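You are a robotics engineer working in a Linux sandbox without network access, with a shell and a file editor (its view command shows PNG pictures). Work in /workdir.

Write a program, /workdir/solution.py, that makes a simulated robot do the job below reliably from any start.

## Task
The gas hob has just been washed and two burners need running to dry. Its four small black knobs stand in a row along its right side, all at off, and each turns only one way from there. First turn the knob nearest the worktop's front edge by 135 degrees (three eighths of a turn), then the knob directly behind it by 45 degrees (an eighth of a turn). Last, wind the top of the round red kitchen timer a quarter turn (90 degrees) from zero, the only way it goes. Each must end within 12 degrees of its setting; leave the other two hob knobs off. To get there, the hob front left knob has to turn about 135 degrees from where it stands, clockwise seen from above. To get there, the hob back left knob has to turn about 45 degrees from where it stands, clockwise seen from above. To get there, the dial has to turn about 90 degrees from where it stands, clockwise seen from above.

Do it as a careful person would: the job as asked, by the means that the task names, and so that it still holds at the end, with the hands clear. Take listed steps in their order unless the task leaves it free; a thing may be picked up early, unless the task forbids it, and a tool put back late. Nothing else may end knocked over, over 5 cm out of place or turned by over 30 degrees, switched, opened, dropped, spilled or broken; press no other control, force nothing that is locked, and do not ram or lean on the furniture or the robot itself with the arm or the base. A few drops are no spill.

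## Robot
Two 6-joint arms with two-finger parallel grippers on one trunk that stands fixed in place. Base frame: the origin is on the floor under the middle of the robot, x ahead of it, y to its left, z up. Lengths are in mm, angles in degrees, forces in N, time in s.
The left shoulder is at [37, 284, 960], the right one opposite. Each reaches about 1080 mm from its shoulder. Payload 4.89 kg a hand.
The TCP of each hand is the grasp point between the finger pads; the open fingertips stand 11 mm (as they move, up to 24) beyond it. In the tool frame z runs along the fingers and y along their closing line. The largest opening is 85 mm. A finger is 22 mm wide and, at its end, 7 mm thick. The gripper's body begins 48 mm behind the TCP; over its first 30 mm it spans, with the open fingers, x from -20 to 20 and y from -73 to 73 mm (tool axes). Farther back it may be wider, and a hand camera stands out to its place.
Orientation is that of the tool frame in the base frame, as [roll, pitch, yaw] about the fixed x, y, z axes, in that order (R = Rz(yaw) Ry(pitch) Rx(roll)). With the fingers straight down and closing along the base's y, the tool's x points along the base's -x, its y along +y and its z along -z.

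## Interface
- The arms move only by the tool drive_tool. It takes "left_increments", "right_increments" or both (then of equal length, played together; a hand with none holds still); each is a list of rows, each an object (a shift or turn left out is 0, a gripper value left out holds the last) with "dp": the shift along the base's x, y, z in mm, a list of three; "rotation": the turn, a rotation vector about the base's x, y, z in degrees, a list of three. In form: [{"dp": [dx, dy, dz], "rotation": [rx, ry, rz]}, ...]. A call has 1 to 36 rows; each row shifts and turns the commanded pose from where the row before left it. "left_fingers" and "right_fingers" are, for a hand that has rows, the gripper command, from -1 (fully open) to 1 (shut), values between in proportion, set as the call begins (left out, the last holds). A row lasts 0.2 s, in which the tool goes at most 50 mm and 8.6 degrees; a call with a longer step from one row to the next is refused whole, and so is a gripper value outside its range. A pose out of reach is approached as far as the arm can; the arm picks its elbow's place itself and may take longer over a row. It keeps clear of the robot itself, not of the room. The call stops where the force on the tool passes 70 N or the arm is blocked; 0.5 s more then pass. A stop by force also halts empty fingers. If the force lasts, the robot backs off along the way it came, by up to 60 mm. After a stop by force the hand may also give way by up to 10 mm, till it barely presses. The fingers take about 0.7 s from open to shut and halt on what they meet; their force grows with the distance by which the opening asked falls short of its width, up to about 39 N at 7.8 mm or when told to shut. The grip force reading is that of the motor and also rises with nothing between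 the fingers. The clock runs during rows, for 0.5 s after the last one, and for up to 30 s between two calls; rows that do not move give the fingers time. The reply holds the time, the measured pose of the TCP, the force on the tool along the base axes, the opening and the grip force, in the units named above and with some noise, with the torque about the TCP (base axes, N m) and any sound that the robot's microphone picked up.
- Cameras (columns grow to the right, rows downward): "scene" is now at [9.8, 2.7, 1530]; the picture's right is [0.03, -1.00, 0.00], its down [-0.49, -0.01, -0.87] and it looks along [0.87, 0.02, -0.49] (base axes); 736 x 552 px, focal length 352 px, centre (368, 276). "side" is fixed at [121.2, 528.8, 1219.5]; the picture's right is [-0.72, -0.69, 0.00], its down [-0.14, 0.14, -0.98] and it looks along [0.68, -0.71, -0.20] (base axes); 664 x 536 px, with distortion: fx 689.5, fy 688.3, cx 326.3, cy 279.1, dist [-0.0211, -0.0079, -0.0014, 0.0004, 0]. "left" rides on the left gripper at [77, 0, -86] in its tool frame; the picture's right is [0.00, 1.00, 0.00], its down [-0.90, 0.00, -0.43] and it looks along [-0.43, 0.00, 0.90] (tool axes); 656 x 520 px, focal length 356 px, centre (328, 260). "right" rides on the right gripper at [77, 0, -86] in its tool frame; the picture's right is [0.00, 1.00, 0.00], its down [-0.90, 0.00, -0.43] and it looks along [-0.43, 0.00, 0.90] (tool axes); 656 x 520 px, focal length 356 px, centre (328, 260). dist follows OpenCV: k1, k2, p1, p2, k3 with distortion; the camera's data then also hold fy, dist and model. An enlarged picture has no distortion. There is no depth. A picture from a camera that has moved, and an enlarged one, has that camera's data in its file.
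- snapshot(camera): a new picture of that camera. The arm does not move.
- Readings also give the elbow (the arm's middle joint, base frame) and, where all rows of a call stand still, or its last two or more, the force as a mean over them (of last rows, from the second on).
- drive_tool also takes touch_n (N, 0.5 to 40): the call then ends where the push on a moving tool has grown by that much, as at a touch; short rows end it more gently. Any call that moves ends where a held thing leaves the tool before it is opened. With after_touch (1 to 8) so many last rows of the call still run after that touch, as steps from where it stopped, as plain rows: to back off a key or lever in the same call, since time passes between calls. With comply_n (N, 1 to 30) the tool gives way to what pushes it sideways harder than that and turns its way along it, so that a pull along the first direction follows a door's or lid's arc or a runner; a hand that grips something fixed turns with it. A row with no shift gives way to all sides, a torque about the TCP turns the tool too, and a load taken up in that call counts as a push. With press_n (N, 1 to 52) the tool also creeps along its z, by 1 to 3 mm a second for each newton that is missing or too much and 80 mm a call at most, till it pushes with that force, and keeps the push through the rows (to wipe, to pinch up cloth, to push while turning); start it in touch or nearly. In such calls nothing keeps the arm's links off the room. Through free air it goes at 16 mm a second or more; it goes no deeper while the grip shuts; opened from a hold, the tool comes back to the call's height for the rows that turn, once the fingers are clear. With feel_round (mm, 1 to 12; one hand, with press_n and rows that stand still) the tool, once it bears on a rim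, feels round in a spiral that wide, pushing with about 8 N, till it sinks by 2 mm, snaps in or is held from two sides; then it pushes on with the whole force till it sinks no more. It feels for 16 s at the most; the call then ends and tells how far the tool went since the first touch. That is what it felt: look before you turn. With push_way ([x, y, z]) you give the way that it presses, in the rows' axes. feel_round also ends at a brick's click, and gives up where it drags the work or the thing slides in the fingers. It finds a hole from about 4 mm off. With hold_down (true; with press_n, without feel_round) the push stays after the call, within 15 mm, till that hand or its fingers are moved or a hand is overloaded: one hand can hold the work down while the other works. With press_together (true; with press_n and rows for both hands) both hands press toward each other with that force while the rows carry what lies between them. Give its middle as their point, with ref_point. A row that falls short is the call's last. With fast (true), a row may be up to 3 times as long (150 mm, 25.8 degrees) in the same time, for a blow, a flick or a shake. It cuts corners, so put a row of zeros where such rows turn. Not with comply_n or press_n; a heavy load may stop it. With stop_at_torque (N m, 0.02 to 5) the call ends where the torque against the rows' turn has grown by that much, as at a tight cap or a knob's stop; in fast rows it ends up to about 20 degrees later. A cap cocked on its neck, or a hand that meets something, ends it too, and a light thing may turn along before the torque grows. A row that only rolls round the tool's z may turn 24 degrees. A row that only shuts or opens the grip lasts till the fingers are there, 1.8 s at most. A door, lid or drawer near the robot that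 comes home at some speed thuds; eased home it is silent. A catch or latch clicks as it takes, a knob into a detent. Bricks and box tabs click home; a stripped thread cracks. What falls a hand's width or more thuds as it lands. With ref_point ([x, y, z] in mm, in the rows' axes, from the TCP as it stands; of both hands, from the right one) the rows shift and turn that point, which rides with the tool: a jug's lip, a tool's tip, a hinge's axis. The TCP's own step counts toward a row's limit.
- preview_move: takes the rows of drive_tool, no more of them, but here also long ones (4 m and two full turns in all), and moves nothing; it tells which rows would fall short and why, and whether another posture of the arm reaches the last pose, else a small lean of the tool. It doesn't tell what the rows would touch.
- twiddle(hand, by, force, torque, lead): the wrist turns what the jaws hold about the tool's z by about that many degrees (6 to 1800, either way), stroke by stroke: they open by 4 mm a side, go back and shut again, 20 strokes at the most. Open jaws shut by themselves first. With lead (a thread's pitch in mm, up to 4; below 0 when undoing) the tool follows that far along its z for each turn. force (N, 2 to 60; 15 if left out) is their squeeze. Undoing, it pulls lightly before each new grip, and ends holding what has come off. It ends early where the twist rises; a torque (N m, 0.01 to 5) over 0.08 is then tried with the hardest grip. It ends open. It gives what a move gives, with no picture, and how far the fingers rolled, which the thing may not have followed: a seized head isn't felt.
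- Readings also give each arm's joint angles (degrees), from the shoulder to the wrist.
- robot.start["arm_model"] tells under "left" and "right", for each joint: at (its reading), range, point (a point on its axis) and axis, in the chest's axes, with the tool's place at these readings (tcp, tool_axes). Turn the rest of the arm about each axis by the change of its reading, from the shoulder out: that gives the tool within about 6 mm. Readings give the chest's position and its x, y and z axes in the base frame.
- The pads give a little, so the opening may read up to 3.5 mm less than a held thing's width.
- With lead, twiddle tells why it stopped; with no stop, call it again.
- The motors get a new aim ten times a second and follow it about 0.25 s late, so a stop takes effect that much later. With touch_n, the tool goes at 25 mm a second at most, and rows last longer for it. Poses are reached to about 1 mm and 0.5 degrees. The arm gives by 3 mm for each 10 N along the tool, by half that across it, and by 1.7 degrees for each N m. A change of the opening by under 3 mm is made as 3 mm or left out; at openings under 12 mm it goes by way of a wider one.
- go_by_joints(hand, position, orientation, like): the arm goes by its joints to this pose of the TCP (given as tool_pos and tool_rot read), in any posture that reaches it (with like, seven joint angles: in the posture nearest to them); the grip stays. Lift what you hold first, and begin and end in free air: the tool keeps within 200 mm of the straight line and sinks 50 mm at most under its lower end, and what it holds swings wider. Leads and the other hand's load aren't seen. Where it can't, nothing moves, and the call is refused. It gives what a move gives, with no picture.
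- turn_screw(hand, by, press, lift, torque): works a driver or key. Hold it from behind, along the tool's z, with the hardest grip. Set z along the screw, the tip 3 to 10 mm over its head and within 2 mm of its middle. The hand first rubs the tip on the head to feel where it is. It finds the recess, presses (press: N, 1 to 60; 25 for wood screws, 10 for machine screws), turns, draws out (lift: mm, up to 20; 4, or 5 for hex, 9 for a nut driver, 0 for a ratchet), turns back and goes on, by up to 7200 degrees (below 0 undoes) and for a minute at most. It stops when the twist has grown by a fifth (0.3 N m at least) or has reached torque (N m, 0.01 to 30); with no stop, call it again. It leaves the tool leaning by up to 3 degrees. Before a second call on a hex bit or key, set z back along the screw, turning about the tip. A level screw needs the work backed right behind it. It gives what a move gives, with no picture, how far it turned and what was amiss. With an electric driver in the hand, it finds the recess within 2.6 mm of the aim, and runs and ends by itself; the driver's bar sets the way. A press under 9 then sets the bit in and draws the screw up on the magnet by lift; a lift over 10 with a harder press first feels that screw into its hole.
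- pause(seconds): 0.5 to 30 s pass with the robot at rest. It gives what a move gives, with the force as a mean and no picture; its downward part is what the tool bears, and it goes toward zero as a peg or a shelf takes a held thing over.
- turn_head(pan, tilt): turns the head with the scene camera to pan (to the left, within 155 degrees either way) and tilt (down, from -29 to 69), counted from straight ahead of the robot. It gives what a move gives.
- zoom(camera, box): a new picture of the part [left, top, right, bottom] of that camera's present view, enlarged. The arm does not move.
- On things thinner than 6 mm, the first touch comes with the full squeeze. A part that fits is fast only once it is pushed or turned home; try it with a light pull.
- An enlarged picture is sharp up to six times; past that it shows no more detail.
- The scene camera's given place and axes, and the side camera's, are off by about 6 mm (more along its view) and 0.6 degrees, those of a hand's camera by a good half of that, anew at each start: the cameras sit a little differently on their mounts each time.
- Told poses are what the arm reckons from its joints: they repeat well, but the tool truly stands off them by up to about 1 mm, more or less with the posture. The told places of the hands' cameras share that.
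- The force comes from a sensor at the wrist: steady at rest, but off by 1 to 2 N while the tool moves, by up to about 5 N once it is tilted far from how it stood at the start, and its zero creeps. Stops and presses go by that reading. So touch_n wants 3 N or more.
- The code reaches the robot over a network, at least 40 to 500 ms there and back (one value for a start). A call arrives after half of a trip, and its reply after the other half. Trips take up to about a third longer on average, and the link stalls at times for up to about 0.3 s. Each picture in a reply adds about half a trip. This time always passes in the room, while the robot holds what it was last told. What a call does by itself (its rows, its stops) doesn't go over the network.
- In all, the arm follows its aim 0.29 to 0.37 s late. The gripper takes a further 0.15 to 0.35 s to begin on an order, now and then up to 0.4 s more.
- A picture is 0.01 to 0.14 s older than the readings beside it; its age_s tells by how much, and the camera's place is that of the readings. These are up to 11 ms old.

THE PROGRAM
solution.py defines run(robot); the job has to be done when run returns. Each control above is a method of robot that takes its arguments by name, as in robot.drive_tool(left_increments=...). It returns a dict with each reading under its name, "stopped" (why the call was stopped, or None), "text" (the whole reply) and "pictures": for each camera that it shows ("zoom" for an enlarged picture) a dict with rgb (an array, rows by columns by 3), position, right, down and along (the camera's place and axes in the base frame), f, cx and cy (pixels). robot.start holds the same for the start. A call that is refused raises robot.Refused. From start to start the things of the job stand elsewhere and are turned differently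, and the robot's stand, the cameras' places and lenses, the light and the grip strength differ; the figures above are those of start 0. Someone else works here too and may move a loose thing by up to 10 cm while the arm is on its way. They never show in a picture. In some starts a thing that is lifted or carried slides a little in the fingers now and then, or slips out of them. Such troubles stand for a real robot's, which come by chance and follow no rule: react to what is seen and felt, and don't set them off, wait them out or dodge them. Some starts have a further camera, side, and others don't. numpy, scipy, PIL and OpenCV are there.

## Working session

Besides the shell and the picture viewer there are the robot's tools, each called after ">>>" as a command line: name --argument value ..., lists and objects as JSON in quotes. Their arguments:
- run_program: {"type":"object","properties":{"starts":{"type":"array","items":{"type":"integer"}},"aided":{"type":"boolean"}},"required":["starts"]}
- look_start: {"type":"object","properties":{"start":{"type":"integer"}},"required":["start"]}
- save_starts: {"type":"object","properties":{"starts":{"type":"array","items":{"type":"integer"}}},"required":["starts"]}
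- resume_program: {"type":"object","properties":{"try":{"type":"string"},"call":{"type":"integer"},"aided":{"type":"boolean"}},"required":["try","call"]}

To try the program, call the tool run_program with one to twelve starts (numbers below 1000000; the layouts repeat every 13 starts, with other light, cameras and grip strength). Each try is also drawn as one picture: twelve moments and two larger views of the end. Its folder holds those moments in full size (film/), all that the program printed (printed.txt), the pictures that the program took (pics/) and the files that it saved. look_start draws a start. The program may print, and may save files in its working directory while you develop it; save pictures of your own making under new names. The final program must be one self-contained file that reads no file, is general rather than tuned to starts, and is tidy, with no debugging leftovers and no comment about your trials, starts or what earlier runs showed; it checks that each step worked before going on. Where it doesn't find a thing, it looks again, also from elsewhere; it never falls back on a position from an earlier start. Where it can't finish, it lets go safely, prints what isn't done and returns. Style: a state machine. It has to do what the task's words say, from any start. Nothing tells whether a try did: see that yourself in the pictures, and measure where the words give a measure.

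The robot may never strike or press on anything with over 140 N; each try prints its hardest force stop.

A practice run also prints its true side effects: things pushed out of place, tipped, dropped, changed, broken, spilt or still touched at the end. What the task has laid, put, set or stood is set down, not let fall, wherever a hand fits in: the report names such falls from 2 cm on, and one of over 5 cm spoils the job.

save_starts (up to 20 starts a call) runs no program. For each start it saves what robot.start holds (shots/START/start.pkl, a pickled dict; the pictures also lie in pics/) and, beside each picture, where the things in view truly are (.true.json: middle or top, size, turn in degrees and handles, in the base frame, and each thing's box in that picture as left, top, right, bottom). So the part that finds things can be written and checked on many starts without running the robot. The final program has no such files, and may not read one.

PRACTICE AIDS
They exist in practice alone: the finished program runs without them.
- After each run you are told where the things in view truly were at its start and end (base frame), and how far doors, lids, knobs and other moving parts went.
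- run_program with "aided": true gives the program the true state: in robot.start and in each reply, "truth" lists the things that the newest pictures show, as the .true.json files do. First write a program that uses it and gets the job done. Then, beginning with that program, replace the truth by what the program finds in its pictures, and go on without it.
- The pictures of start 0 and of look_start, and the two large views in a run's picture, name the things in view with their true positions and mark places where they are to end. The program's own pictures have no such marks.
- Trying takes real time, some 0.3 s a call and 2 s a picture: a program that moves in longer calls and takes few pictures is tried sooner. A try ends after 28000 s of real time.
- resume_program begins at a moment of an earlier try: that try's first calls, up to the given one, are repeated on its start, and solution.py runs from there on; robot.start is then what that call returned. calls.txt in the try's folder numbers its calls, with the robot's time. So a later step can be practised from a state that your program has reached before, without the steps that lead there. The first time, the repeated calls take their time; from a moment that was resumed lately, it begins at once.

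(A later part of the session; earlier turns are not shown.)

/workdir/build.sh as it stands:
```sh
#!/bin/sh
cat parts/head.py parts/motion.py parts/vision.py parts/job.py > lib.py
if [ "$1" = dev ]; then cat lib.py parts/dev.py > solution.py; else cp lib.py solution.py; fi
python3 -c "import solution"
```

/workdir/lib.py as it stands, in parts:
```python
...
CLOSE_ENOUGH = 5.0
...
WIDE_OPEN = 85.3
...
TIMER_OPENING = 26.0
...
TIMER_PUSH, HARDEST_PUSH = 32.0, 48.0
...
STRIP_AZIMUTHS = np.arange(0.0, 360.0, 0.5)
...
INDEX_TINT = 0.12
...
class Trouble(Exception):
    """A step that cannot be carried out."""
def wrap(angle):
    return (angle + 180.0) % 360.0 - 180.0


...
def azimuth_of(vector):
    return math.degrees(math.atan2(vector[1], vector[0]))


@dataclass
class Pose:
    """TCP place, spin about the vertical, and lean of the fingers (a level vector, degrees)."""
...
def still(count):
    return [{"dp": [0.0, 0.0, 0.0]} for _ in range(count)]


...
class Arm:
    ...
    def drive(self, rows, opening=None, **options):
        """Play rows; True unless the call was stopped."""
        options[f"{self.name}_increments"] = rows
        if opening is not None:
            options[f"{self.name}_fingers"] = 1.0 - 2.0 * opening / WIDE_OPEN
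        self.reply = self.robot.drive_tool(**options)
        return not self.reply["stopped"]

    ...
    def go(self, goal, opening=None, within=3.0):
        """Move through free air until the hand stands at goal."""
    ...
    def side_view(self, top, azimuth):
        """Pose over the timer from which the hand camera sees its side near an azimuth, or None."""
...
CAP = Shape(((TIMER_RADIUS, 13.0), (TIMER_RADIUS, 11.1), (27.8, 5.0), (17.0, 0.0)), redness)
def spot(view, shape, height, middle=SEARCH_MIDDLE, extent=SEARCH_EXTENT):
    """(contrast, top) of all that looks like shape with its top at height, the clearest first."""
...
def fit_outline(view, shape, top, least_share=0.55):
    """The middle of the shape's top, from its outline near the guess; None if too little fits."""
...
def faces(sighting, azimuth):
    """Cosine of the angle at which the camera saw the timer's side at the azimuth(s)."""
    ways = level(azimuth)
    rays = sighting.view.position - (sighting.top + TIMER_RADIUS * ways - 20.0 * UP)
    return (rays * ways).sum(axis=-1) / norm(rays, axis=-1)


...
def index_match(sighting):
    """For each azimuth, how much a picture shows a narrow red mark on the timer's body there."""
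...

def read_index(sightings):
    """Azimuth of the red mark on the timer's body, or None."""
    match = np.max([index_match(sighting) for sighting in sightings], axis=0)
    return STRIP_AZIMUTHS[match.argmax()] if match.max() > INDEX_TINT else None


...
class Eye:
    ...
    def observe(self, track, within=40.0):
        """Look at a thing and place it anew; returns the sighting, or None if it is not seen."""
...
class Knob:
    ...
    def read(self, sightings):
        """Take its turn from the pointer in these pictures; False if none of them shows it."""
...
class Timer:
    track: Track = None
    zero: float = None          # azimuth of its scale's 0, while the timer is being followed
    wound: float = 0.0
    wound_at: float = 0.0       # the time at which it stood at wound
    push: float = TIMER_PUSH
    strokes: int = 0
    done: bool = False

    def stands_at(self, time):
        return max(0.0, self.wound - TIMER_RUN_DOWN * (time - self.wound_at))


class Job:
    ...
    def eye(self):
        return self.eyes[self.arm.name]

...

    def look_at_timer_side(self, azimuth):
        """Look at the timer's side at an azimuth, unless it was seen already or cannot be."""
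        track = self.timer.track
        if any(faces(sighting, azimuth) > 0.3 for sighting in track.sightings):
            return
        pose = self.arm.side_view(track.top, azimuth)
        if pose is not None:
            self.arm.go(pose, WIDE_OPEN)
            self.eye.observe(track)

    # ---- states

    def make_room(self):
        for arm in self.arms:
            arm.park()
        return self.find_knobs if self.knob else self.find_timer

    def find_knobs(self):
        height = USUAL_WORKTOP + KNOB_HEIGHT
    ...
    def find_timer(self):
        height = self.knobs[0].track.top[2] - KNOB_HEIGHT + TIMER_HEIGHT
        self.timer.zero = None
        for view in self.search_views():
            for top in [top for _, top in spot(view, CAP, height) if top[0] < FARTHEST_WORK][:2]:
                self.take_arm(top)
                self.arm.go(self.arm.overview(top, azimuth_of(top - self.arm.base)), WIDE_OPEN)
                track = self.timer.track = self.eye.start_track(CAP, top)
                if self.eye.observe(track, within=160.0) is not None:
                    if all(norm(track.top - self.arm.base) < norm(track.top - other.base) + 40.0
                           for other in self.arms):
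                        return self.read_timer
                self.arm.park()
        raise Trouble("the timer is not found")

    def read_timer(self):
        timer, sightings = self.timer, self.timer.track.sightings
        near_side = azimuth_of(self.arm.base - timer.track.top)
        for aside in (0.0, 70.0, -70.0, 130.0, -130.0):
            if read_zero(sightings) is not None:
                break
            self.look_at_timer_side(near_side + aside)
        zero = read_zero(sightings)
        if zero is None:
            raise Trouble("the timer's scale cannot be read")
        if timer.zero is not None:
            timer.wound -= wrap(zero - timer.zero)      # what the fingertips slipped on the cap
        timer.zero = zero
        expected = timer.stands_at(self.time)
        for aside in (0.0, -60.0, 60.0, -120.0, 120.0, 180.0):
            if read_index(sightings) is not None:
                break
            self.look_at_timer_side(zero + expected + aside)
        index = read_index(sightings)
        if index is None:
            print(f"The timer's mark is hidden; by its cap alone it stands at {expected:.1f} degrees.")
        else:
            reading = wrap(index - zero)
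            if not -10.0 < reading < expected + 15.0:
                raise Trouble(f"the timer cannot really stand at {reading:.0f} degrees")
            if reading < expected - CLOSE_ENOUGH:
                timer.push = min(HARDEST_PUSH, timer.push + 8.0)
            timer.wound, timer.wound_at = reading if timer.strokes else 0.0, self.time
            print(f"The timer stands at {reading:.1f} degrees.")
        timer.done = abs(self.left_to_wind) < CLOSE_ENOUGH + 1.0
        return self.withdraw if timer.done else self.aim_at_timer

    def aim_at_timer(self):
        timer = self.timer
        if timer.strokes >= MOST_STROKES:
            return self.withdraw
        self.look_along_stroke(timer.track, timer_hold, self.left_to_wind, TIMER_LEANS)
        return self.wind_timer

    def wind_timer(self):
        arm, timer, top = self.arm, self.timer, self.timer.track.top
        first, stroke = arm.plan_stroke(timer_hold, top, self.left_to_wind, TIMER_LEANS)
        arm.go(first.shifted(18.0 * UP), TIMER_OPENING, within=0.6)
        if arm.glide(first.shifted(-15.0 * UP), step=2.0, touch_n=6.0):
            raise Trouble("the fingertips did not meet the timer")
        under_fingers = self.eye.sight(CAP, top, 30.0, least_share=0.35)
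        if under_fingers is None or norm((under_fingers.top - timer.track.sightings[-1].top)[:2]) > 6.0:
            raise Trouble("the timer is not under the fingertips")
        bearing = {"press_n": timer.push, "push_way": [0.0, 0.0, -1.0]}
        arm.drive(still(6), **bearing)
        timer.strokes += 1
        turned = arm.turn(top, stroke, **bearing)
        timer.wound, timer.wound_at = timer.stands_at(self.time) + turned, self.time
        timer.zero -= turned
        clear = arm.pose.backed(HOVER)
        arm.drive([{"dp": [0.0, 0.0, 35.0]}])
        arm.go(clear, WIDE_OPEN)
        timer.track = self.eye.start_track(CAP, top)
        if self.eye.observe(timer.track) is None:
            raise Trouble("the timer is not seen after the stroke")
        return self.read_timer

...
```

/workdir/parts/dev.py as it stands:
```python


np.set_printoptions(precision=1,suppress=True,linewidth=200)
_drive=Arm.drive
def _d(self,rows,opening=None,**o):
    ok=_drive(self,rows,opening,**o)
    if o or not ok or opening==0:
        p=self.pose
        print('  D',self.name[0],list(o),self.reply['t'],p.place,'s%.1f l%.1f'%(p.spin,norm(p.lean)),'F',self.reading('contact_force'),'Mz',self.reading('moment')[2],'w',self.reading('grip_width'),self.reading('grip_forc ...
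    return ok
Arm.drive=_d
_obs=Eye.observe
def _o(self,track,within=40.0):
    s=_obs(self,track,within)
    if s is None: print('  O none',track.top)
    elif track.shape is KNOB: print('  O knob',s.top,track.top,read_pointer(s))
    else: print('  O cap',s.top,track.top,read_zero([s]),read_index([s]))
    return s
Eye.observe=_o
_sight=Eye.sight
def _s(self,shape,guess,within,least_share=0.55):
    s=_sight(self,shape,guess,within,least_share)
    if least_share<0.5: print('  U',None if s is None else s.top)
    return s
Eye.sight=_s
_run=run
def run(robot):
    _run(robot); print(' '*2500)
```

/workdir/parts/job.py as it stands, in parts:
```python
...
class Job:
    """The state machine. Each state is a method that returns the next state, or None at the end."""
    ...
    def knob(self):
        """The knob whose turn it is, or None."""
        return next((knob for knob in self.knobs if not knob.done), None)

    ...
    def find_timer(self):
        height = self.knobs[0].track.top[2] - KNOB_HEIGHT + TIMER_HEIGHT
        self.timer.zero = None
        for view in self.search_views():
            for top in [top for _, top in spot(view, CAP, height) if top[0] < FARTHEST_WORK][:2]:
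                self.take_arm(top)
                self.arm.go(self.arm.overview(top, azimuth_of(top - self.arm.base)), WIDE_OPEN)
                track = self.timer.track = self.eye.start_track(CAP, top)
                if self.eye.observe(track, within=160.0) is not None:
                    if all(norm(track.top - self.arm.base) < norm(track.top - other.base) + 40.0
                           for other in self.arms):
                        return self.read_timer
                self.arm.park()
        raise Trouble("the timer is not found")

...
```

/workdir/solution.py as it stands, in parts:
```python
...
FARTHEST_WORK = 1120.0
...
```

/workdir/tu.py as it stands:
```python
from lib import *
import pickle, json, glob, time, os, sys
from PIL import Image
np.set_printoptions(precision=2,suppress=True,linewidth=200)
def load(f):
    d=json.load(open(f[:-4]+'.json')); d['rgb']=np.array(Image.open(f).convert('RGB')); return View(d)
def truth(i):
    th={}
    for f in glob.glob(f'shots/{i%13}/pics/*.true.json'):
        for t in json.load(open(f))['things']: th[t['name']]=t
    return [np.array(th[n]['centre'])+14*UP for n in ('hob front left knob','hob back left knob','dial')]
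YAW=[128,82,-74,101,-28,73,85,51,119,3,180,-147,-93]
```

```bash
cd /workdir; ls runs; for s in 29; do grep -vE "^ *$" runs/009_start$s/printed.txt | tr -s ' ' | cut -c1-160 | sed -n '18,200p'; done
```

```text
002_start0
003_start0
004_start0
005_start0
006_start1
006_start10
006_start3
007_start10
008_start0
008_start1
008_start10
009_start28
009_start29
009_start30
009_start31
009_start32
The second knob stands at 44.2 degrees.
 O cap [ 976.6 -275.9 979.5] [ 976.6 -275.9 979.5] 10.5 None
 O cap [ 977. -268.9 980.3] [ 978.2 -272.3 978.9] None None
 O cap [ 978.6 -270.8 981. ] [ 978.9 -272.1 975.9] 10.5 None
 O cap [ 976.9 -268.9 980.4] [ 979. -272.1 975.7] None 13.0
The timer stands at 2.5 degrees.
 O cap [ 975.7 -273.6 979.6] [ 979.3 -271.9 975.1] 10.5 None
 O cap [ 976.9 -275.4 979.5] [ 979.7 -272. 974.3] 10.5 None
 O cap [ 978.5 -276.6 979.4] [ 980.1 -272. 973.2] 10.5 None
 D r ['touch_n'] 149.3 [ 981.8 -270. 997.5] s32.3 l18.1 F [ 0.4 -0.1 1.9] Mz 0.05 w 25.6 0.2 el 26.4 STOP
 U [ 978.4 -276.1 979.6]
 D r ['press_n', 'push_way'] 153.2 [ 981. -270. 997.1] s32.3 l18.9 F [-1.6 0.2 31. ] Mz 0.03 w 26.9 3.5 el 28.6 
 D r ['press_n', 'push_way'] 157.6 [ 982.4 -271.3 996.9] s-13.9 l19.2 F [ 2.1 -1.5 31.9] Mz 0.0 w 23.7 3.8 el 28.3 
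 D r [] 159.1 [ 982.6 -271.1 1010.3] s-13.8 l17.8 F [ 1.6 0.2 -0.4] Mz -0.02 w 25.6 0.0 el 22.0 STOP
 O cap [ 975.3 -273.9 979.4] [ 979.9 -272.1 973.2] 331.0 None
 O cap [ 977.1 -269. 980.1] [ 980.1 -272.1 973. ] 332.0 13.0
The timer stands at 42.0 degrees.
 O cap [ 976.4 -274.6 979.7] [ 980.2 -272. 973.1] 332.5 None
 O cap [ 977. -275.5 979.8] [ 980.3 -272. 973. ] 333.0 None
 O cap [ 977.8 -276.2 979.8] [ 980.4 -272.1 972.9] 333.0 None
 D r ['touch_n'] 189.8 [ 982.4 -271.2 997.7] s22.1 l18.4 F [ 0.5 -0.7 0.1] Mz 0.07 w 25.9 0.0 el 29.0 STOP
 U [ 977.4 -276.2 979.3]
 D r ['press_n', 'push_way'] 194.2 [ 982. -271. 997.3] s22.1 l19.1 F [ 1.9 -0.6 31.8] Mz 0.06 w 25.0 9.8 el 30.5 
 D r ['press_n', 'push_way'] 197.2 [ 982.3 -272. 997.2] s-3.5 l19.2 F [ 1.6 -1.5 31.2] Mz 0.15 w 24.3 8.7 el 30.8 
 D r [] 198.7 [ 982.6 -271.7 1011.5] s-4.0 l18.1 F [ 0.6 0.5 -0.6] Mz -0.04 w 26.2 0.0 el 25.8 STOP
 O cap [ 975.7 -274.6 979.7] [ 980.1 -272. 973.1] 309.5 None
 O cap [ 977.1 -269.1 980.1] [ 980.4 -272.1 972.9] 310.0 None
 O cap [ 980.3 -270.8 980.9] [ 980.3 -272.1 972.9] 311.0 None
 O cap [ 977.2 -269.2 980.4] [ 980.3 -272.1 972.9] 312.0 13.0
The timer stands at 63.5 degrees.
 O cap [ 976.1 -274.6 979.5] [ 980.3 -272.1 972.9] 313.0 None
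 O cap [ 976.5 -275.4 979.5] [ 980.3 -272.1 973. ] 313.0 None
 O cap [ 977.8 -276.4 979.3] [ 980.3 -272.1 972.8] 313.5 None
 D r ['touch_n'] 251.1 [ 982.1 -270.5 997.6] s24.5 l18.0 F [ 1. -0.6 2. ] Mz 0.05 w 25.9 0.2 el 28.1 STOP
 U [ 977.7 -276. 979.5]
 D r ['press_n', 'push_way'] 255.8 [ 981.5 -269.2 996.8] s24.4 l19.1 F [-0.7 2.5 30.9] Mz 0.12 w 25.9 4.4 el 30.5 
 D r ['press_n', 'push_way'] 259.6 [ 982.4 -271.1 996.7] s-6.0 l19.3 F [-0.5 1.6 35.3] Mz 0.02 w 25.3 5.9 el 30.5 
 D r [] 261.1 [ 983.8 -271.5 1007.1] s-6.0 l18.4 F [ 1.6 -0.5 0.1] Mz 0.01 w 25.9 0.1 el 26.1 STOP
 O cap [ 975.9 -274.7 979.4] [ 980.5 -272.3 972.8] 289.0 None
 O cap [ 977.4 -269.5 980.2] [ 980.6 -272.3 972.8] 289.5 12.0
The timer stands at 83.0 degrees.
 O cap [ 977. -275.6 979.7] [ 980.6 -272.4 972.7] 290.0 None
 O cap [ 977.2 -276. 979.5] [ 980.6 -272.4 972.6] 290.5 None
 O cap [ 977.7 -276.2 979.7] [ 980.7 -272.4 972.6] 291.0 None
 D r ['touch_n'] 292.2 [ 984. -271.1 997.7] s14.7 l15.6 F [ 0.8 -0.4 1. ] Mz 0.04 w 25.9 0.6 el 21.7 STOP
 U [ 977.7 -275.9 979.6]
 D r ['press_n', 'push_way'] 296.6 [ 983.9 -270.8 994.8] s14.6 l16.9 F [ 3.5 1.6 27.9] Mz -0.02 w 38.4 7.3 el 25.7 
 D r ['press_n', 'push_way'] 299.0 [ 983.4 -271.5 997. ] s4.0 l16.9 F [ 0.2 0.4 31.8] Mz 0.13 w 26.2 3.9 el 25.6 
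 D r [] 300.4 [ 984.8 -271.9 1009.6] s3.4 l15.9 F [ 0.7 -0.1 -0.9] Mz 0.0 w 25.0 0.1 el 19.2 STOP
 O cap [ 976.8 -275.5 979.7] [ 980.7 -272.4 972.7] 281.0 None
 O cap [ 977.5 -269.4 980.1] [ 980.7 -272.4 972.6] 282.0 12.0
The timer stands at 91.0 degrees.
Both knobs and the timer are set.
```

```bash
cd /workdir && for s in 28 30 31 32; do echo == $s; grep -vE "^ *$" runs/009_start$s/printed.txt | tr -s ' ' | cut -c1-140 | sed -n '/second knob stands/,$p'; done
```

```text
== 28
The second knob stands at 44.3 degrees.
 O cap [711.2 -43.3 971.5] [711.2 -43.3 971.5] 196.0 196.0
The timer stands at 0.0 degrees.
 O cap [710.4 -44.4 971.2] [709.5 -43.6 972.4] 196.0 195.0
 O cap [711.1 -44.2 971.4] [710.2 -43.6 972.5] 196.0 196.0
 O cap [711.2 -44. 970.8] [710.7 -43.9 972.8] None None
 D r ['touch_n'] 90.7 [712.6 -36.9 996.6] s76.2 l5.7 F [-0.2 -0.5 1.5] Mz 0.0 w 25.9 0.1 el 66.2 STOP
 U [711.9 -44.2 970.8]
 D r ['press_n', 'push_way'] 94.3 [712.5 -36.9 996.3] s76.1 l6.1 F [-4.1 -2.2 31.7] Mz -0.03 w 24.1 4.5 el 66.7 
 D r ['press_n', 'push_way'] 99.5 [718.2 -45.7 996.5] s-16.1 l6.5 F [-3.9 -2.8 32.9] Mz 0.1 w 24.1 4.3 el 67.1 
 D r [] 100.5 [ 718. -45.7 1013. ] s-16.2 l5.9 F [ 0.4 0.2 -0.3] Mz 0.0 w 25.2 0.3 el 64.9 STOP
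 O cap [710.8 -44.6 971.2] [710.8 -44.2 972.8] None 195.0
 O cap [711.4 -44.6 971. ] [711. -44.1 972.6] 104.5 195.5
The timer stands at 91.0 degrees.
Both knobs and the timer are set.
== 30
The second knob stands at 45.2 degrees.
 O cap [753.1 -75.4 971.6] [753.1 -75.4 971.6] 242.0 241.0
The timer stands at -1.0 degrees.
 O cap [752.3 -81.5 969.2] [745.9 -79.1 975.8] 242.0 None
 O cap [751.9 -76.3 969.4] [746. -79.2 975.8] 242.0 240.5
 O cap [748. -73. 969.3] [746.1 -79.2 975.7] 242.0 242.0
 D r ['touch_n'] 91.2 [749. -71.5 997. ] s72.6 l5.8 F [ 0.5 -0.6 1. ] Mz 0.01 w 26.5 0.1 el 62.7 STOP
 U [747.9 -73.7 969.1]
 D r ['press_n', 'push_way'] 94.5 [748.2 -71.3 996. ] s72.6 l6.0 F [-1.6 -1.6 31.4] Mz 0.02 w 28.9 5.0 el 63.5 
 D r ['press_n', 'push_way'] 99.8 [754.4 -82.8 996.5] s-19.2 l6.5 F [-3.4 -5.5 32.4] Mz 0.16 w 25.2 6.5 el 63.3 
 D r [] 100.8 [ 754. -81.8 1013.1] s-19.8 l6.2 F [ 0. -1.1 -0.5] Mz 0.01 w 23.1 0.2 el 61.7 STOP
 O cap [752.3 -81.6 969.4] [746.3 -79.5 975.2] 150.5 None
 O cap [749.1 -74. 968.8] [746.1 -79.4 975.4] 151.0 241.5
The timer stands at 91.0 degrees.
Both knobs and the timer are set.
== 31
The second knob stands at 45.4 degrees.
 O cap [ 895.9 -175.2 971.9] [ 895.9 -175.2 971.9] 343.5 None
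 O cap [ 901.9 -175.2 974. ] [ 899.3 -174.2 970.9] 343.5 343.0
The timer stands at -0.5 degrees.
 O cap [ 896.8 -172.5 973.2] [ 899.6 -174.2 970.4] None None
 O cap [ 896.2 -174.6 973.3] [ 899.4 -174.1 971.4] 343.5 None
 O cap [ 897.6 -176.7 973.6] [ 899.3 -174. 972.1] 343.0 None
 D r ['touch_n'] 118.3 [ 901.8 -168.8 997.7] s62.7 l10.1 F [1.8 1.3 2. ] Mz 0.01 w 26.0 0.1 el 32.1 STOP
 U [ 897.9 -176.2 973.6]
 D r ['press_n', 'push_way'] 122.6 [ 901. -168.4 997.2] s62.7 l10.2 F [-0.7 0.9 31.3] Mz 0.01 w 23.1 6.0 el 32.7 
 D r ['press_n', 'push_way'] 128.1 [ 904.9 -175.6 997. ] s-29.4 l10.5 F [-2.6 0.6 31.1] Mz 0.1 w 25.5 4.0 el 32.6 
 D r [] 129.6 [ 906. -176.4 1012. ] s-29.4 l10.2 F [-0.5 0.5 0.1] Mz -0.02 w 26.0 0.0 el 28.5 STOP
 O cap [ 896.7 -172.6 973.1] [ 899.2 -174.3 972.3] 252.5 None
 O cap [ 901.8 -175.4 973.9] [ 899.4 -174.3 972.2] 253.5 343.0
The timer stands at 90.5 degrees.
Both knobs and the timer are set.
== 32
The second knob stands at 44.7 degrees.
 O cap [654.7 -39.2 970. ] [654.7 -39.2 970. ] 355.0 None
 O cap [651. -35.9 969. ] [652.4 -38. 970.2] 355.5 355.5
The timer stands at 0.5 degrees.
 O cap [652.7 -40.4 970. ] [652.3 -38.1 970.8] None None
 O cap [654. -39.2 970.1] [652.2 -38.1 970.9] 355.0 None
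 O cap [654.4 -37.3 969.8] [652.2 -38. 971. ] 355.0 None
 D r ['touch_n'] 94.3 [653.3 -30.4 996.4] s78.9 l6.0 F [-0.2 0.6 1.7] Mz 0.02 w 25.6 0.3 el 77.0 STOP
 U [654.4 -37.1 969.9]
 D r ['press_n', 'push_way'] 97.9 [653.4 -30.1 995.8] s79.1 l6.0 F [-4.4 -0.8 32.1] Mz -0.02 w 26.4 4.0 el 77.1 
 D r ['press_n', 'push_way'] 101.0 [659. -33.2 996.3] s35.3 l6.0 F [-0.3 0.3 2. ] Mz -0.03 w 26.0 0.0 el 78.2 STOP
 O cap [654.2 -39.3 969.9] [652.1 -38.3 971.3] 309.5 None
 O cap [651.2 -35.8 968.9] [652.3 -38. 970.8] 310.5 355.5
The timer stands at 46.0 degrees.
 O cap [653.9 -40. 969.9] [652.4 -38.1 970.9] 311.0 None
 O cap [654.5 -39.1 970.3] [652.5 -38. 971.1] 311.0 None
 O cap [654.7 -38.4 969.7] [652.5 -38.1 971.1] 311.0 None
 D r ['touch_n'] 125.3 [656.9 -31.2 996.4] s57.0 l6.2 F [-0.2 0.4 1.5] Mz 0.02 w 26.4 0.1 el 78.0 STOP
 U [654.8 -38.1 970. ]
 D r ['press_n', 'push_way'] 128.5 [656.7 -31. 996.1] s57.0 l6.2 F [-3.8 -0.6 32.6] Mz -0.05 w 24.1 5.8 el 78.1 
 D r ['press_n', 'push_way'] 131.9 [660.4 -37. 996. ] s9.5 l6.7 F [-2.5 -3.4 33.8] Mz 0.1 w 24.1 5.8 el 78.6 
 D r [] 132.8 [ 660. -37. 1013.4] s9.0 l6.1 F [-0.1 0.5 -0.2] Mz -0.02 w 21.6 0.1 el 76.5 STOP
 O cap [653.7 -40. 970.2] [652.2 -38.2 971.6] 264.5 None
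 O cap [651.3 -35.6 968.9] [652.5 -38. 971.1] 265.5 355.0
The timer stands at 90.5 degrees.
Both knobs and the timer are set.
```

```bash
cd /workdir && sed -i "s/'' if ok else 'STOP')/'' if ok else 'STOP '+str(self.reply['stopped'])[:70])/" parts/dev.py && ./build.sh dev
```

```text
(no output)
```

>>> run_program --starts '[33,34,35,37,38]'

```text
start 33: the program ran to its end; ended at 118 s after 80 calls; force stops 0; side effects: none; picture: runs/010_start33/film.png
truly, at the start (base frame, mm): hob front left knob middle [750.0, 115.0, 930.0], turned to 0.0 degrees (shut 0.0, open 160.0); hob back left knob middle [870.0, 115.0, 930.0], turned to 0.0 degrees (shut 0.0, open 160.0); dial middle [782.0, -66.0, 958.0], turned to 0.0 degrees (shut 0.0, open 355.0); oven temperature dial middle [639.0, 190.0, 810.0], turned to 0.0 degrees (shut 0.0, open 260.0); kitchen timer middle [782.0, -66.0, 927.0], turned 51.0 degrees
truly, at the end (base frame, mm): hob front left knob middle [750.0, 115.0, 930.0], turned to 134.7 degrees (shut 0.0, open 160.0); hob back left knob middle [870.0, 115.0, 930.0], turned to 45.0 degrees (shut 0.0, open 160.0); dial middle [782.0, -66.0, 958.0], turned to 90.3 degrees (shut 0.0, open 355.0); oven mode dial middle [639.0, 530.0, 810.0], turned to 0.0 degrees (shut 0.0, open 270.0); blue spatula middle [713.0, 777.0, 1052.0], turned -117.0 degrees
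truly, parts that move: hob front left knob turns from 0 (shut) to 160 (open) degrees: 0 at the start, 0 to 134.7 on the way, 134.7 at the end; hob back left knob turns from 0 (shut) to 160 (open) degrees: 0 at the start, 0 to 45 on the way, 45 at the end; dial turns from 0 (shut) to 355 (open) degrees: 0 at the start, 0 to 92 on the way, 90.3 at the end; oven temperature dial turns from 0 (shut) to 260 (open) degrees: 0 at the start, 0 to 0 on the way, 0 at the end; oven mode dial turns from 0 (shut) to 270 (open) degrees: 0 at the start, 0 to 0 on the way, 0 at the end; hob back right knob turns from 0 (shut) to 160 (open) degrees: 0 at the start, 0 to 0 on the way, 0 at the end; hob front right knob turns from 0 (shut) to 160 (open) degrees: 0 at the start, 0 to 0 on the way, 0 at the end; top cutlery unit drawer slides from 0 (shut) to 445 (open) mm: 0 at the start, 0 to 0 on the way, 0 at the end

start 34: the program ran to its end; ended at 117 s after 77 calls; force stops 0; side effects: none; picture: runs/010_start34/film.png
truly, at the start (base frame, mm): hob front left knob middle [800.0, 65.0, 930.0], turned to 0.0 degrees (shut 0.0, open 160.0); hob back left knob middle [920.0, 65.0, 930.0], turned to 0.0 degrees (shut 0.0, open 160.0); dial middle [755.0, -197.0, 958.0], turned to 0.0 degrees (shut 0.0, open 355.0); kitchen timer middle [755.0, -197.0, 927.0], turned 119.0 degrees; oven temperature dial middle [689.0, 140.0, 810.0], turned to 0.0 degrees (shut 0.0, open 260.0); oven mode dial middle [689.0, 480.0, 810.0], turned to 0.0 degrees (shut 0.0, open 270.0)
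truly, at the end (base frame, mm): hob front left knob middle [800.0, 65.0, 930.0], turned to 134.3 degrees (shut 0.0, open 160.0); hob back left knob middle [920.0, 65.0, 930.0], turned to 44.8 degrees (shut 0.0, open 160.0); dial middle [755.0, -197.0, 958.0], turned to 88.4 degrees (shut 0.0, open 355.0); blue spatula middle [763.0, 727.0, 1052.0], turned -117.0 degrees; oven mode dial middle [689.0, 480.0, 810.0], turned to 0.0 degrees (shut 0.0, open 270.0); jam spoon middle [720.0, 780.0, 1064.0], turned -173.0 degrees; kitchen timer middle [755.0, -197.0, 927.0], turned 119.0 degrees
truly, parts that move: hob front left knob turns from 0 (shut) to 160 (open) degrees: 0 at the start, 0 to 134.4 on the way, 134.3 at the end; hob back left knob turns from 0 (shut) to 160 (open) degrees: 0 at the start, 0 to 44.9 on the way, 44.8 at the end; dial turns from 0 (shut) to 355 (open) degrees: 0 at the start, 0 to 89.9 on the way, 88.4 at the end; oven temperature dial turns from 0 (shut) to 260 (open) degrees: 0 at the start, 0 to 0 on the way, 0 at the end; oven mode dial turns from 0 (shut) to 270 (open) degrees: 0 at the start, 0 to 0 on the way, 0 at the end; hob back right knob turns from 0 (shut) to 160 (open) degrees: 0 at the start, 0 to 0 on the way, 0 at the end; hob front right knob turns from 0 (shut) to 160 (open) degrees: 0 at the start, 0 to 0 on the way, 0 at the end; top cutlery unit drawer slides from 0 (shut) to 445 (open) mm: 0 at the start, 0 to 0 on the way, 0 at the end

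start 35: the program ran to its end; ended at 130 s after 78 calls; force stops 0; side effects: none; picture: runs/010_start35/film.png
truly, at the start (base frame, mm): hob front left knob middle [800.0, 165.0, 930.0], turned to 0.0 degrees (shut 0.0, open 160.0); hob back left knob middle [920.0, 165.0, 930.0], turned to 0.0 degrees (shut 0.0, open 160.0); dial middle [791.0, 33.0, 958.0], turned to 0.0 degrees (shut 0.0, open 355.0); kitchen timer middle [791.0, 33.0, 927.0], turned 3.0 degrees; oven temperature dial middle [689.0, 240.0, 810.0], turned to 0.0 degrees (shut 0.0, open 260.0); oven mode dial middle [689.0, 580.0, 810.0], turned to 0.0 degrees (shut 0.0, open 270.0)
truly, at the end (base frame, mm): hob front left knob middle [800.0, 165.0, 930.0], turned to 134.9 degrees (shut 0.0, open 160.0); hob back left knob middle [920.0, 165.0, 930.0], turned to 45.3 degrees (shut 0.0, open 160.0); dial middle [791.0, 33.0, 958.0], turned to 89.1 degrees (shut 0.0, open 355.0)
truly, parts that move: hob front left knob turns from 0 (shut) to 160 (open) degrees: 0 at the start, 0 to 134.9 on the way, 134.9 at the end; hob back left knob turns from 0 (shut) to 160 (open) degrees: 0 at the start, 0 to 45.3 on the way, 45.3 at the end; dial turns from 0 (shut) to 355 (open) degrees: 0 at the start, 0 to 90.7 on the way, 89.1 at the end; oven temperature dial turns from 0 (shut) to 260 (open) degrees: 0 at the start, 0 to 0 on the way, 0 at the end; oven mode dial turns from 0 (shut) to 270 (open) degrees: 0 at the start, 0 to 0 on the way, 0 at the end; hob back right knob turns from 0 (shut) to 160 (open) degrees: 0 at the start, 0 to 0 on the way, 0 at the end; hob front right knob turns from 0 (shut) to 160 (open) degrees: 0 at the start, 0 to 0 on the way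, 0 at the end; top cutlery unit drawer slides from 0 (shut) to 445 (open) mm: 0 at the start, 0 to 0 on the way, 0 at the end

start 37: the program ran to its end; ended at 109 s after 77 calls; force stops 0; side effects: none; picture: runs/010_start37/film.png
truly, at the start (base frame, mm): hob front left knob middle [800.0, 165.0, 930.0], turned to 0.0 degrees (shut 0.0, open 160.0); hob back left knob middle [920.0, 165.0, 930.0], turned to 0.0 degrees (shut 0.0, open 160.0); dial middle [779.0, -112.0, 958.0], turned to 0.0 degrees (shut 0.0, open 355.0); kitchen timer middle [779.0, -112.0, 927.0], turned -147.0 degrees; oven temperature dial middle [689.0, 240.0, 810.0], turned to 0.0 degrees (shut 0.0, open 260.0)
truly, at the end (base frame, mm): hob front left knob middle [800.0, 165.0, 930.0], turned to 135.1 degrees (shut 0.0, open 160.0); hob back left knob middle [920.0, 165.0, 930.0], turned to 45.5 degrees (shut 0.0, open 160.0); dial middle [779.0, -112.0, 958.0], turned to 91.3 degrees (shut 0.0, open 355.0)
truly, parts that move: hob front left knob turns from 0 (shut) to 160 (open) degrees: 0 at the start, 0 to 135.1 on the way, 135.1 at the end; hob back left knob turns from 0 (shut) to 160 (open) degrees: 0 at the start, 0 to 45.5 on the way, 45.5 at the end; dial turns from 0 (shut) to 355 (open) degrees: 0 at the start, 0 to 92.2 on the way, 91.3 at the end; oven temperature dial turns from 0 (shut) to 260 (open) degrees: 0 at the start, 0 to 0 on the way, 0 at the end; hob back right knob turns from 0 (shut) to 160 (open) degrees: 0 at the start, 0 to 0 on the way, 0 at the end; hob front right knob turns from 0 (shut) to 160 (open) degrees: 0 at the start, 0 to 0 on the way, 0 at the end; top cutlery unit drawer slides from 0 (shut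) to 445 (open) mm: 0 at the start, 0 to 0 on the way, 0 at the end; second cutlery unit drawer slides from 0 (shut) to 445 (open) mm: 0 at the start, 0 to 0 on the way, 0 at the end

start 38: the program ran to its end; ended at 100 s after 74 calls; force stops 0; side effects: none; picture: runs/010_start38/film.png
truly, at the start (base frame, mm): hob front left knob middle [750.0, 115.0, 930.0], turned to 0.0 degrees (shut 0.0, open 160.0); hob back left knob middle [870.0, 115.0, 930.0], turned to 0.0 degrees (shut 0.0, open 160.0); dial middle [871.0, -235.0, 958.0], turned to 0.0 degrees (shut 0.0, open 355.0); kitchen timer middle [871.0, -235.0, 927.0], turned -93.0 degrees; oven temperature dial middle [639.0, 190.0, 810.0], turned to 0.0 degrees (shut 0.0, open 260.0); top cutlery unit drawer middle [843.0, -190.0, 756.0], slid to 0.0 (shut 0.0, open 445.0)
truly, at the end (base frame, mm): hob front left knob middle [750.0, 115.0, 930.0], turned to 134.7 degrees (shut 0.0, open 160.0); hob back left knob middle [870.0, 115.0, 930.0], turned to 44.6 degrees (shut 0.0, open 160.0); dial middle [871.0, -235.0, 958.0], turned to 89.9 degrees (shut 0.0, open 355.0); oven mode dial middle [639.0, 530.0, 810.0], turned to 0.0 degrees (shut 0.0, open 270.0); blue spatula middle [713.0, 777.0, 1052.0], turned -117.0 degrees
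truly, parts that move: hob front left knob turns from 0 (shut) to 160 (open) degrees: 0 at the start, 0 to 134.7 on the way, 134.7 at the end; hob back left knob turns from 0 (shut) to 160 (open) degrees: 0 at the start, 0 to 44.6 on the way, 44.6 at the end; dial turns from 0 (shut) to 355 (open) degrees: 0 at the start, 0 to 91 on the way, 89.9 at the end; oven temperature dial turns from 0 (shut) to 260 (open) degrees: 0 at the start, 0 to 0 on the way, 0 at the end; top cutlery unit drawer slides from 0 (shut) to 445 (open) mm: 0 at the start, 0 to 0 on the way, 0 at the end; oven mode dial turns from 0 (shut) to 270 (open) degrees: 0 at the start, 0 to 0 on the way, 0 at the end; hob back right knob turns from 0 (shut) to 160 (open) degrees: 0 at the start, 0 to 0 on the way, 0 at the end; hob front right knob turns from 0 (shut) to 160 (open) degrees: 0 at the start, 0 to 0 on the way, 0 at the end
```

```bash
cd /workdir && for s in 33 34 35 37 38; do echo == $s; grep -vE "^ *$" runs/010_start$s/printed.txt | tr -s ' ' | cut -c1-190 | sed -n '/second knob stands/,$p' | grep -v "O cap"; done; grep -hE "^[a-z_]+: " runs/0{09,10}_*/printed.txt; grep -c "O none" runs/0{09,10}_*/printed.txt;  grep -cE "O knob.*None" runs/0{09,10}_*/printed.txt
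```

```text
== 33
The second knob stands at 44.2 degrees.
The timer stands at -1.5 degrees.
 D r ['touch_n'] 94.0 [784. -58. 997.6] s72.4 l5.8 F [0.3 0.2 1.3] Mz 0.03 w 26.0 0.0 el 52.4 STOP stopped in row 14 (right hand): the force on the tool changed by as mu
 U [779. -67.7 974.2]
 D r ['press_n', 'push_way'] 97.2 [783.5 -57.8 997.2] s72.4 l5.9 F [-2.6 -0.6 32.4] Mz 0.02 w 24.8 8.8 el 52.7 
 D r ['press_n', 'push_way'] 102.4 [789.4 -67.2 997.2] s-20.1 l6.4 F [-2.7 -2.6 31.7] Mz 0.16 w 24.4 7.1 el 53.1 
 D r [] 103.4 [ 789.1 -67.3 1013.6] s-20.2 l5.9 F [-0.2 -0.3 -0.3] Mz -0.01 w 26.5 0.0 el 50.6 STOP stopped in row 1 (right hand): the held thing left the tool; the comma
The timer stands at 92.0 degrees.
Both knobs and the timer are set.
== 34
The second knob stands at 45.1 degrees.
The timer stands at -0.5 degrees.
 D r ['touch_n'] 95.8 [ 757.9 -190.4 996.4] s64.0 l6.0 F [-0.9 0. 0.7] Mz 0.0 w 25.6 0.6 el 71.5 STOP stopped in row 14 (right hand): the force on the tool changed by as mu
 U [ 754.2 -198. 972.7]
 D r ['press_n', 'push_way'] 98.3 [ 758. -190.1 995.8] s64.0 l6.1 F [-4.6 -0.4 31.6] Mz -0.01 w 26.9 4.7 el 71.8 
 D r ['press_n', 'push_way'] 103.5 [ 762.2 -200.3 995.2] s-28.4 l6.0 F [-4.1 0.1 31.6] Mz 0.08 w 24.8 4.4 el 71.8 
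 D r [] 104.5 [ 762.5 -201.1 1012.7] s-28.4 l6.3 F [ 0.1 0.6 -0.1] Mz -0.03 w 23.2 0.2 el 70.1 STOP stopped in row 1 (right hand): the held thing left the tool; the comma
The timer stands at 89.5 degrees.
Both knobs and the timer are set.
== 35
The second knob stands at 45.0 degrees.
The timer stands at -0.5 degrees.
 D l ['touch_n'] 106.0 [797.6 36.3 996. ] s18.3 l6.2 F [0.2 0.3 1.5] Mz 0.01 w 25.5 0.0 el 45.8 STOP stopped in row 14 (left hand): the force on the tool changed by as muc
 U [793.1 36.3 971.4]
 D l ['press_n', 'push_way'] 110.0 [797.7 37.1 995.6] s18.3 l6.5 F [-0.9 3.8 31. ] Mz -0.05 w 23.1 4.0 el 46.3 
 D l ['press_n', 'push_way'] 115.3 [794.8 26.6 995.4] s-73.7 l6.2 F [-0.5 -0.2 33.1] Mz 0.1 w 23.5 4.3 el 45.8 
 D l [] 116.4 [ 793.7 26.9 1011.3] s-74.1 l5.8 F [-0.1 0. 0.3] Mz -0.03 w 22.4 0.1 el 42.9 STOP stopped in row 1 (left hand): the held thing left the tool; the comman
The timer stands at 90.0 degrees.
Both knobs and the timer are set.
== 37
The second knob stands at 46.3 degrees.
The timer stands at -0.5 degrees.
 D r ['touch_n'] 93.8 [ 782.5 -104.4 997.1] s69.4 l5.8 F [-0.3 0.7 0.8] Mz 0.0 w 25.5 0.1 el 58.5 STOP stopped in row 12 (right hand): the force on the tool changed by as mu
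 U [ 778.5 -111. 970.1]
 D r ['press_n', 'push_way'] 96.9 [ 782. -104.1 996.3] s69.4 l5.8 F [-3.1 0. 30.3] Mz -0.02 w 27.1 6.6 el 58.7 
 D r ['press_n', 'push_way'] 102.2 [ 787.8 -114.4 996.4] s-23.0 l6.1 F [-2.1 0.5 32.1] Mz 0.11 w 25.5 4.3 el 58.3 
 D r [] 103.1 [ 787.9 -114.5 1012.7] s-23.0 l6.1 F [-0.8 0.4 -0.5] Mz 0.0 w 23.7 0.1 el 56.6 STOP stopped in row 1 (right hand): the held thing left the tool; the comma
The timer stands at 92.0 degrees.
Both knobs and the timer are set.
== 38
The second knob stands at 45.6 degrees.
The timer stands at 0.0 degrees.
 D r ['touch_n'] 82.2 [ 876.5 -229.7 996.7] s59.0 l6.2 F [0. 0.1 1. ] Mz -0.03 w 26.0 0.0 el 43.2 STOP stopped in row 14 (right hand): the force on the tool changed by as mu
 U [ 872.7 -230. 967.7]
 D r ['press_n', 'push_way'] 85.2 [ 876. -229.3 996.3] s59.0 l6.1 F [-1.5 1.1 32.4] Mz -0.04 w 24.4 8.6 el 43.7 
 D r ['press_n', 'push_way'] 90.3 [ 878. -241.3 996.3] s-33.2 l6.1 F [-7.2 -2.1 32. ] Mz 0.19 w 23.6 7.3 el 43.6 
 D r [] 91.4 [ 879.1 -241.6 1012.8] s-33.6 l6.1 F [ 0.2 -0.2 -0.8] Mz -0.02 w 26.0 0.1 el 41.1 STOP stopped in row 1 (right hand): the held thing left the tool; the comma
The timer stands at 90.5 degrees.
Both knobs and the timer are set.
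runs/009_start28/printed.txt:0
runs/009_start29/printed.txt:0
runs/009_start30/printed.txt:0
runs/009_start31/printed.txt:0
runs/009_start32/printed.txt:0
runs/010_start33/printed.txt:0
runs/010_start34/printed.txt:0
runs/010_start35/printed.txt:0
runs/010_start37/printed.txt:0
runs/010_start38/printed.txt:0
runs/009_start28/printed.txt:0
runs/009_start29/printed.txt:0
runs/009_start30/printed.txt:0
runs/009_start31/printed.txt:0
runs/009_start32/printed.txt:0
runs/010_start33/printed.txt:0
runs/010_start34/printed.txt:0
runs/010_start35/printed.txt:0
runs/010_start37/printed.txt:0
runs/010_start38/printed.txt:0
```

View /workdir/runs/009_start29/film.png

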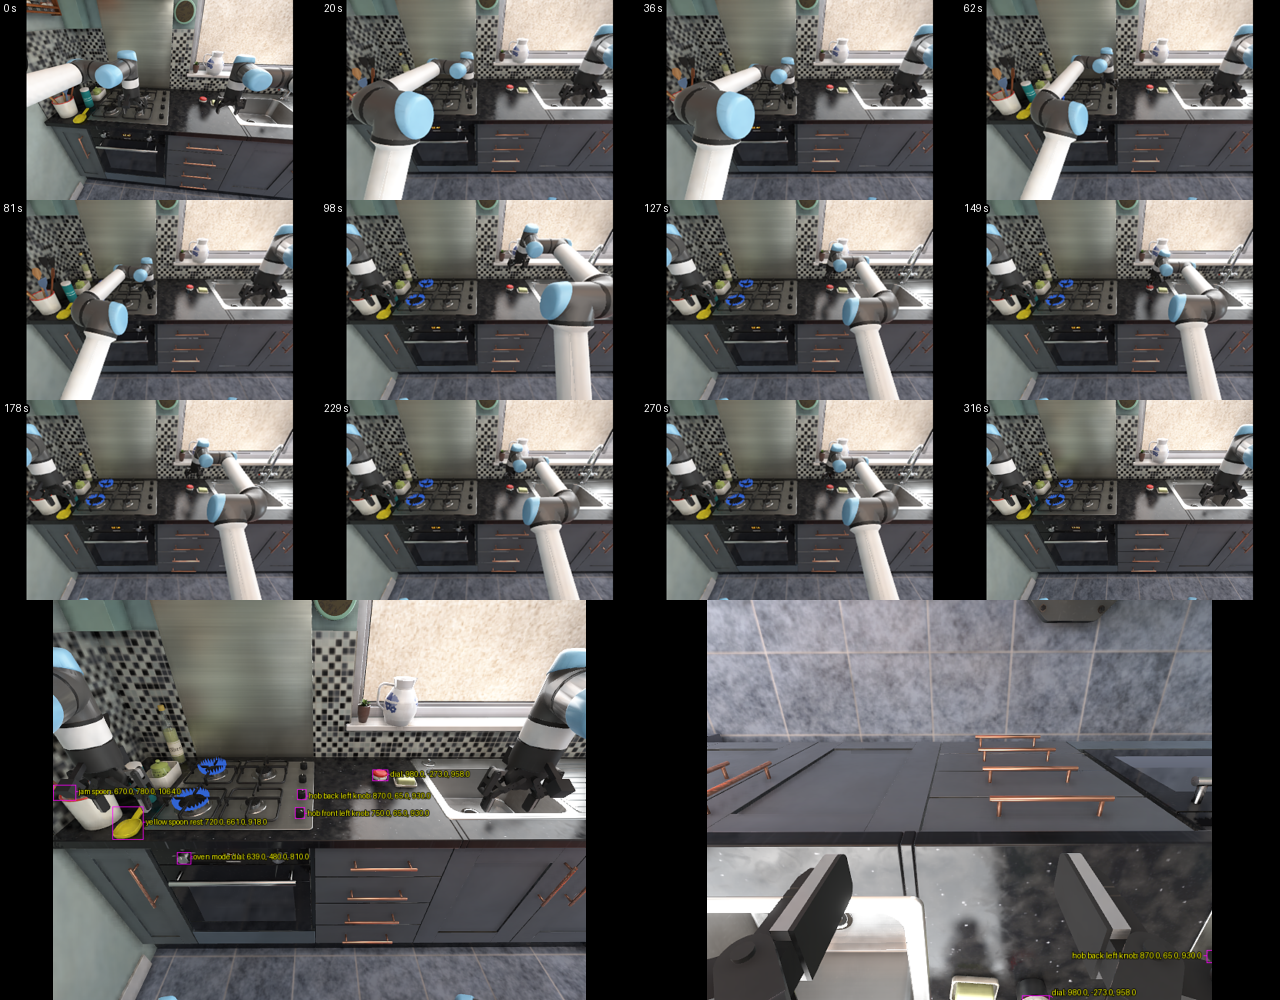

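```bash
cd /workdir && cp -r parts parts_v1 && python3 - <<'E'
p='parts/vision.py'; s=open(p).read()
old=s[s.index("def read_index(sightings):"):s.index("@dataclass\nclass Track:")]
new='''def read_index(sightings, first, last):
    """Azimuth of the red mark on the timer's body, sought from first anticlockwise to last, or None."""
    possible = (STRIP_AZIMUTHS - first) % 360.0 < last - first
    found = []
    for sighting in sightings:
        match = index_match(sighting) * possible
        if match.max() > INDEX_TINT:
            index = STRIP_AZIMUTHS[match.argmax()]
            found.append((match.max() * faces(sighting, index), index))
    return max(found)[1] if found else None


'''
s=s.replace(old,new); open(p,'w').write(s)

p='parts/job.py'; s=open(p).read()
s=s.replace("""    zero: float = None          # azimuth of its scale's 0, while the timer is being followed
""","""    index: float = None         # azimuth of the mark on its body, while it stays in one place
""")
s=s.replace("        self.timer.zero = None\n","        self.timer.index = None\n")
old=s[s.index("    def read_timer(self):"):s.index("    def aim_at_timer(self):")]
new='''    def read_timer(self):
        timer = self.timer
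        near_side = azimuth_of(self.arm.base - timer.track.top)
        zero = self.look_round_timer(read_zero, near_side, (0, 70, -70, 130, -130))
        if zero is None:
            raise Trouble("the timer's scale cannot be read")
        time, expected = self.time, timer.stands_at(self.time)
        if timer.index is None:
            timer.index = zero + expected
        if timer.strokes:
            reader = functools.partial(read_index, first=zero - 10.0, last=zero + expected + 15.0)
            index = self.look_round_timer(reader, timer.index, (0, -60, 60, -120))
            if index is None:
                print("The mark on the timer's body is hidden; the body is taken to have stood still.")
            else:
                timer.index = index
        timer.wound, timer.wound_at = wrap(timer.index - zero), time
        print(f"The timer stands at {timer.wound:.1f} degrees.")
        if timer.wound < expected - 2.0 * CLOSE_ENOUGH:
            timer.push = min(HARDEST_PUSH, timer.push + 8.0)
        timer.done = abs(self.left_to_wind) < CLOSE_ENOUGH
        return self.withdraw if timer.done else self.aim_at_timer

'''
s=s.replace(old,new)
old=s[s.index("    def look_at_timer_side(self, azimuth):"):s.index("    # ---- states")]
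new='''    def look_round_timer(self, reader, azimuth, asides):
        """Look at the timer's side, from near an azimuth outward, until reader makes something out."""
        track = self.timer.track
        for side in azimuth + np.array(asides):
            if reader(track.sightings) is not None:
                break
            seen = any(faces(sighting, side) > 0.3 for sighting in track.sightings)
            pose = None if seen else self.arm.side_view(track.top, side)
            if pose is not None:
                self.arm.go(pose, WIDE_OPEN)
                self.eye.observe(track)
        return reader(track.sightings)

'''
s=s.replace(old,new)
s=s.replace("        timer.zero -= turned\n","")
s=s.replace("""        arm.drive([{"dp": [0.0, 0.0, 35.0]}])""","""        arm.drive([{"dp": [0.0, 0.0, 35.0]}], TIMER_OPENING + 8.0)""")
open(p,'w').write(s)
p='parts/dev.py'; s=open(p).read()
s=s.replace("read_index([s])","read_index([s],0,360)")
open(p,'w').write(s)
E
./build.sh dev
cat > /tmp/t3.py <<'E'
import sys; sys.path.insert(0,'/workdir')
from tu import *
import lib
lib.LEAST_CONTRAST=0.25
for d in sorted(glob.glob('runs/0*_start*')):
    st=int(d.split('start')[1]); tr=truth(st)
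    for f in sorted(glob.glob(d+'/pics/*_zoom.json')):
        if json.load(open(f))['position'][2]>1450 and os.path.exists(f[:-5]+'.png'):
            v=load(f[:-5]+'.png')
            print(f[5:],[(round(float(c),2),[int(a) for a in (t-tr[2])[:2]], fit_outline(v,CAP,t) is not None) for c,t in spot(v,CAP,972.)][:3])
E
python3 /tmp/t3.py
```

```text
008_start0/pics/005_zoom.json [(0.87, [-16, 10], True)]
008_start0/pics/061_zoom.json [(0.87, [-16, 10], True)]
008_start1/pics/005_zoom.json [(0.81, [1, 4], True)]
008_start1/pics/061_zoom.json [(0.78, [1, 4], True), (0.39, [-35, 13], False)]
008_start10/pics/005_zoom.json [(0.98, [32, 3], True)]
008_start10/pics/058_zoom.json [(0.98, [32, 3], True)]
009_start28/pics/005_zoom.json [(0.95, [-15, -2], True)]
009_start28/pics/061_zoom.json [(0.95, [-15, -2], True)]
009_start29/pics/005_zoom.json [(0.96, [-14, 13], True)]
009_start29/pics/066_zoom.json [(0.96, [-14, 10], True)]
009_start30/pics/005_zoom.json [(0.92, [-2, -11], True)]
009_start30/pics/059_zoom.json [(0.91, [-2, -8], True)]
009_start31/pics/005_zoom.json [(0.85, [-6, 4], True), (0.37, [-48, 10], False)]
009_start31/pics/060_zoom.json [(0.86, [-6, 4], True), (0.36, [-48, 10], False)]
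009_start32/pics/005_zoom.json [(0.98, [-1, 1], True)]
009_start32/pics/056_zoom.json [(0.98, [-1, 1], True)]
010_start33/pics/005_zoom.json [(0.99, [7, 2], True)]
010_start33/pics/059_zoom.json [(0.99, [7, 2], True)]
010_start34/pics/005_zoom.json [(0.85, [19, -5], True), (0.41, [-20, 4], False)]
010_start34/pics/059_zoom.json [(0.97, [16, -8], True)]
010_start35/pics/005_zoom.json [(0.97, [-17, 2], True)]
010_start35/pics/061_zoom.json [(0.97, [-17, 2], True)]
010_start37/pics/005_zoom.json [(0.76, [1, 9], True), (0.44, [-35, 18], False)]
010_start37/pics/062_zoom.json [(0.76, [1, 9], True), (0.44, [-35, 18], False)]
010_start38/pics/005_zoom.json [(0.87, [8, 15], True)]
010_start38/pics/056_zoom.json [(0.87, [8, 15], True)]
```

```bash
cd /workdir && python3 - <<'E'
p='parts/job.py'; s=open(p).read()
s=s.replace("""            for top in [top for _, top in spot(view, CAP, height) if top[0] < FARTHEST_WORK][:2]:
""","""            reds = [top for _, top in spot(view, CAP, height) if top[0] < FARTHEST_WORK]
            for top in sorted(reds, key=lambda top: fit_outline(view, CAP, top) is None)[:2]:
""")
open(p,'w').write(s)
E
cat > parts/fault.py <<'E'

import functools as _ft
_tf=[np.array([-20.,-70,0]),np.array([-24.,0,0])]
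_kf=[np.array([0,0,0.]),np.array([0,14.,0])]
_wt=Job.wind_timer
@_ft.wraps(_wt)
def _w(self):
    if _tf:
        d=_tf.pop(0); print('FAULT timer',d); t=self.timer.track; t.top=t.top+d
        for s in t.sightings: s.top=s.top+d
    return _wt(self)
Job.wind_timer=_w
_tk=Job.turn_knob
@_ft.wraps(_tk)
def _k(self):
    if _kf:
        d=_kf.pop(0); print('FAULT knob',d); self.knob.track.top=self.knob.track.top+d
    return _tk(self)
Job.turn_knob=_k
_sv=Job.search_views
def _v(self):
    for i,v in enumerate(_sv(self)):
        if i>=3 or self.recoveries not in (0,2):
            print('view',i); yield v
Job.search_views=_v
E
./build.sh dev; cat parts/fault.py >> solution.py; python3 -c "import solution"
```

```text
(no output)
```

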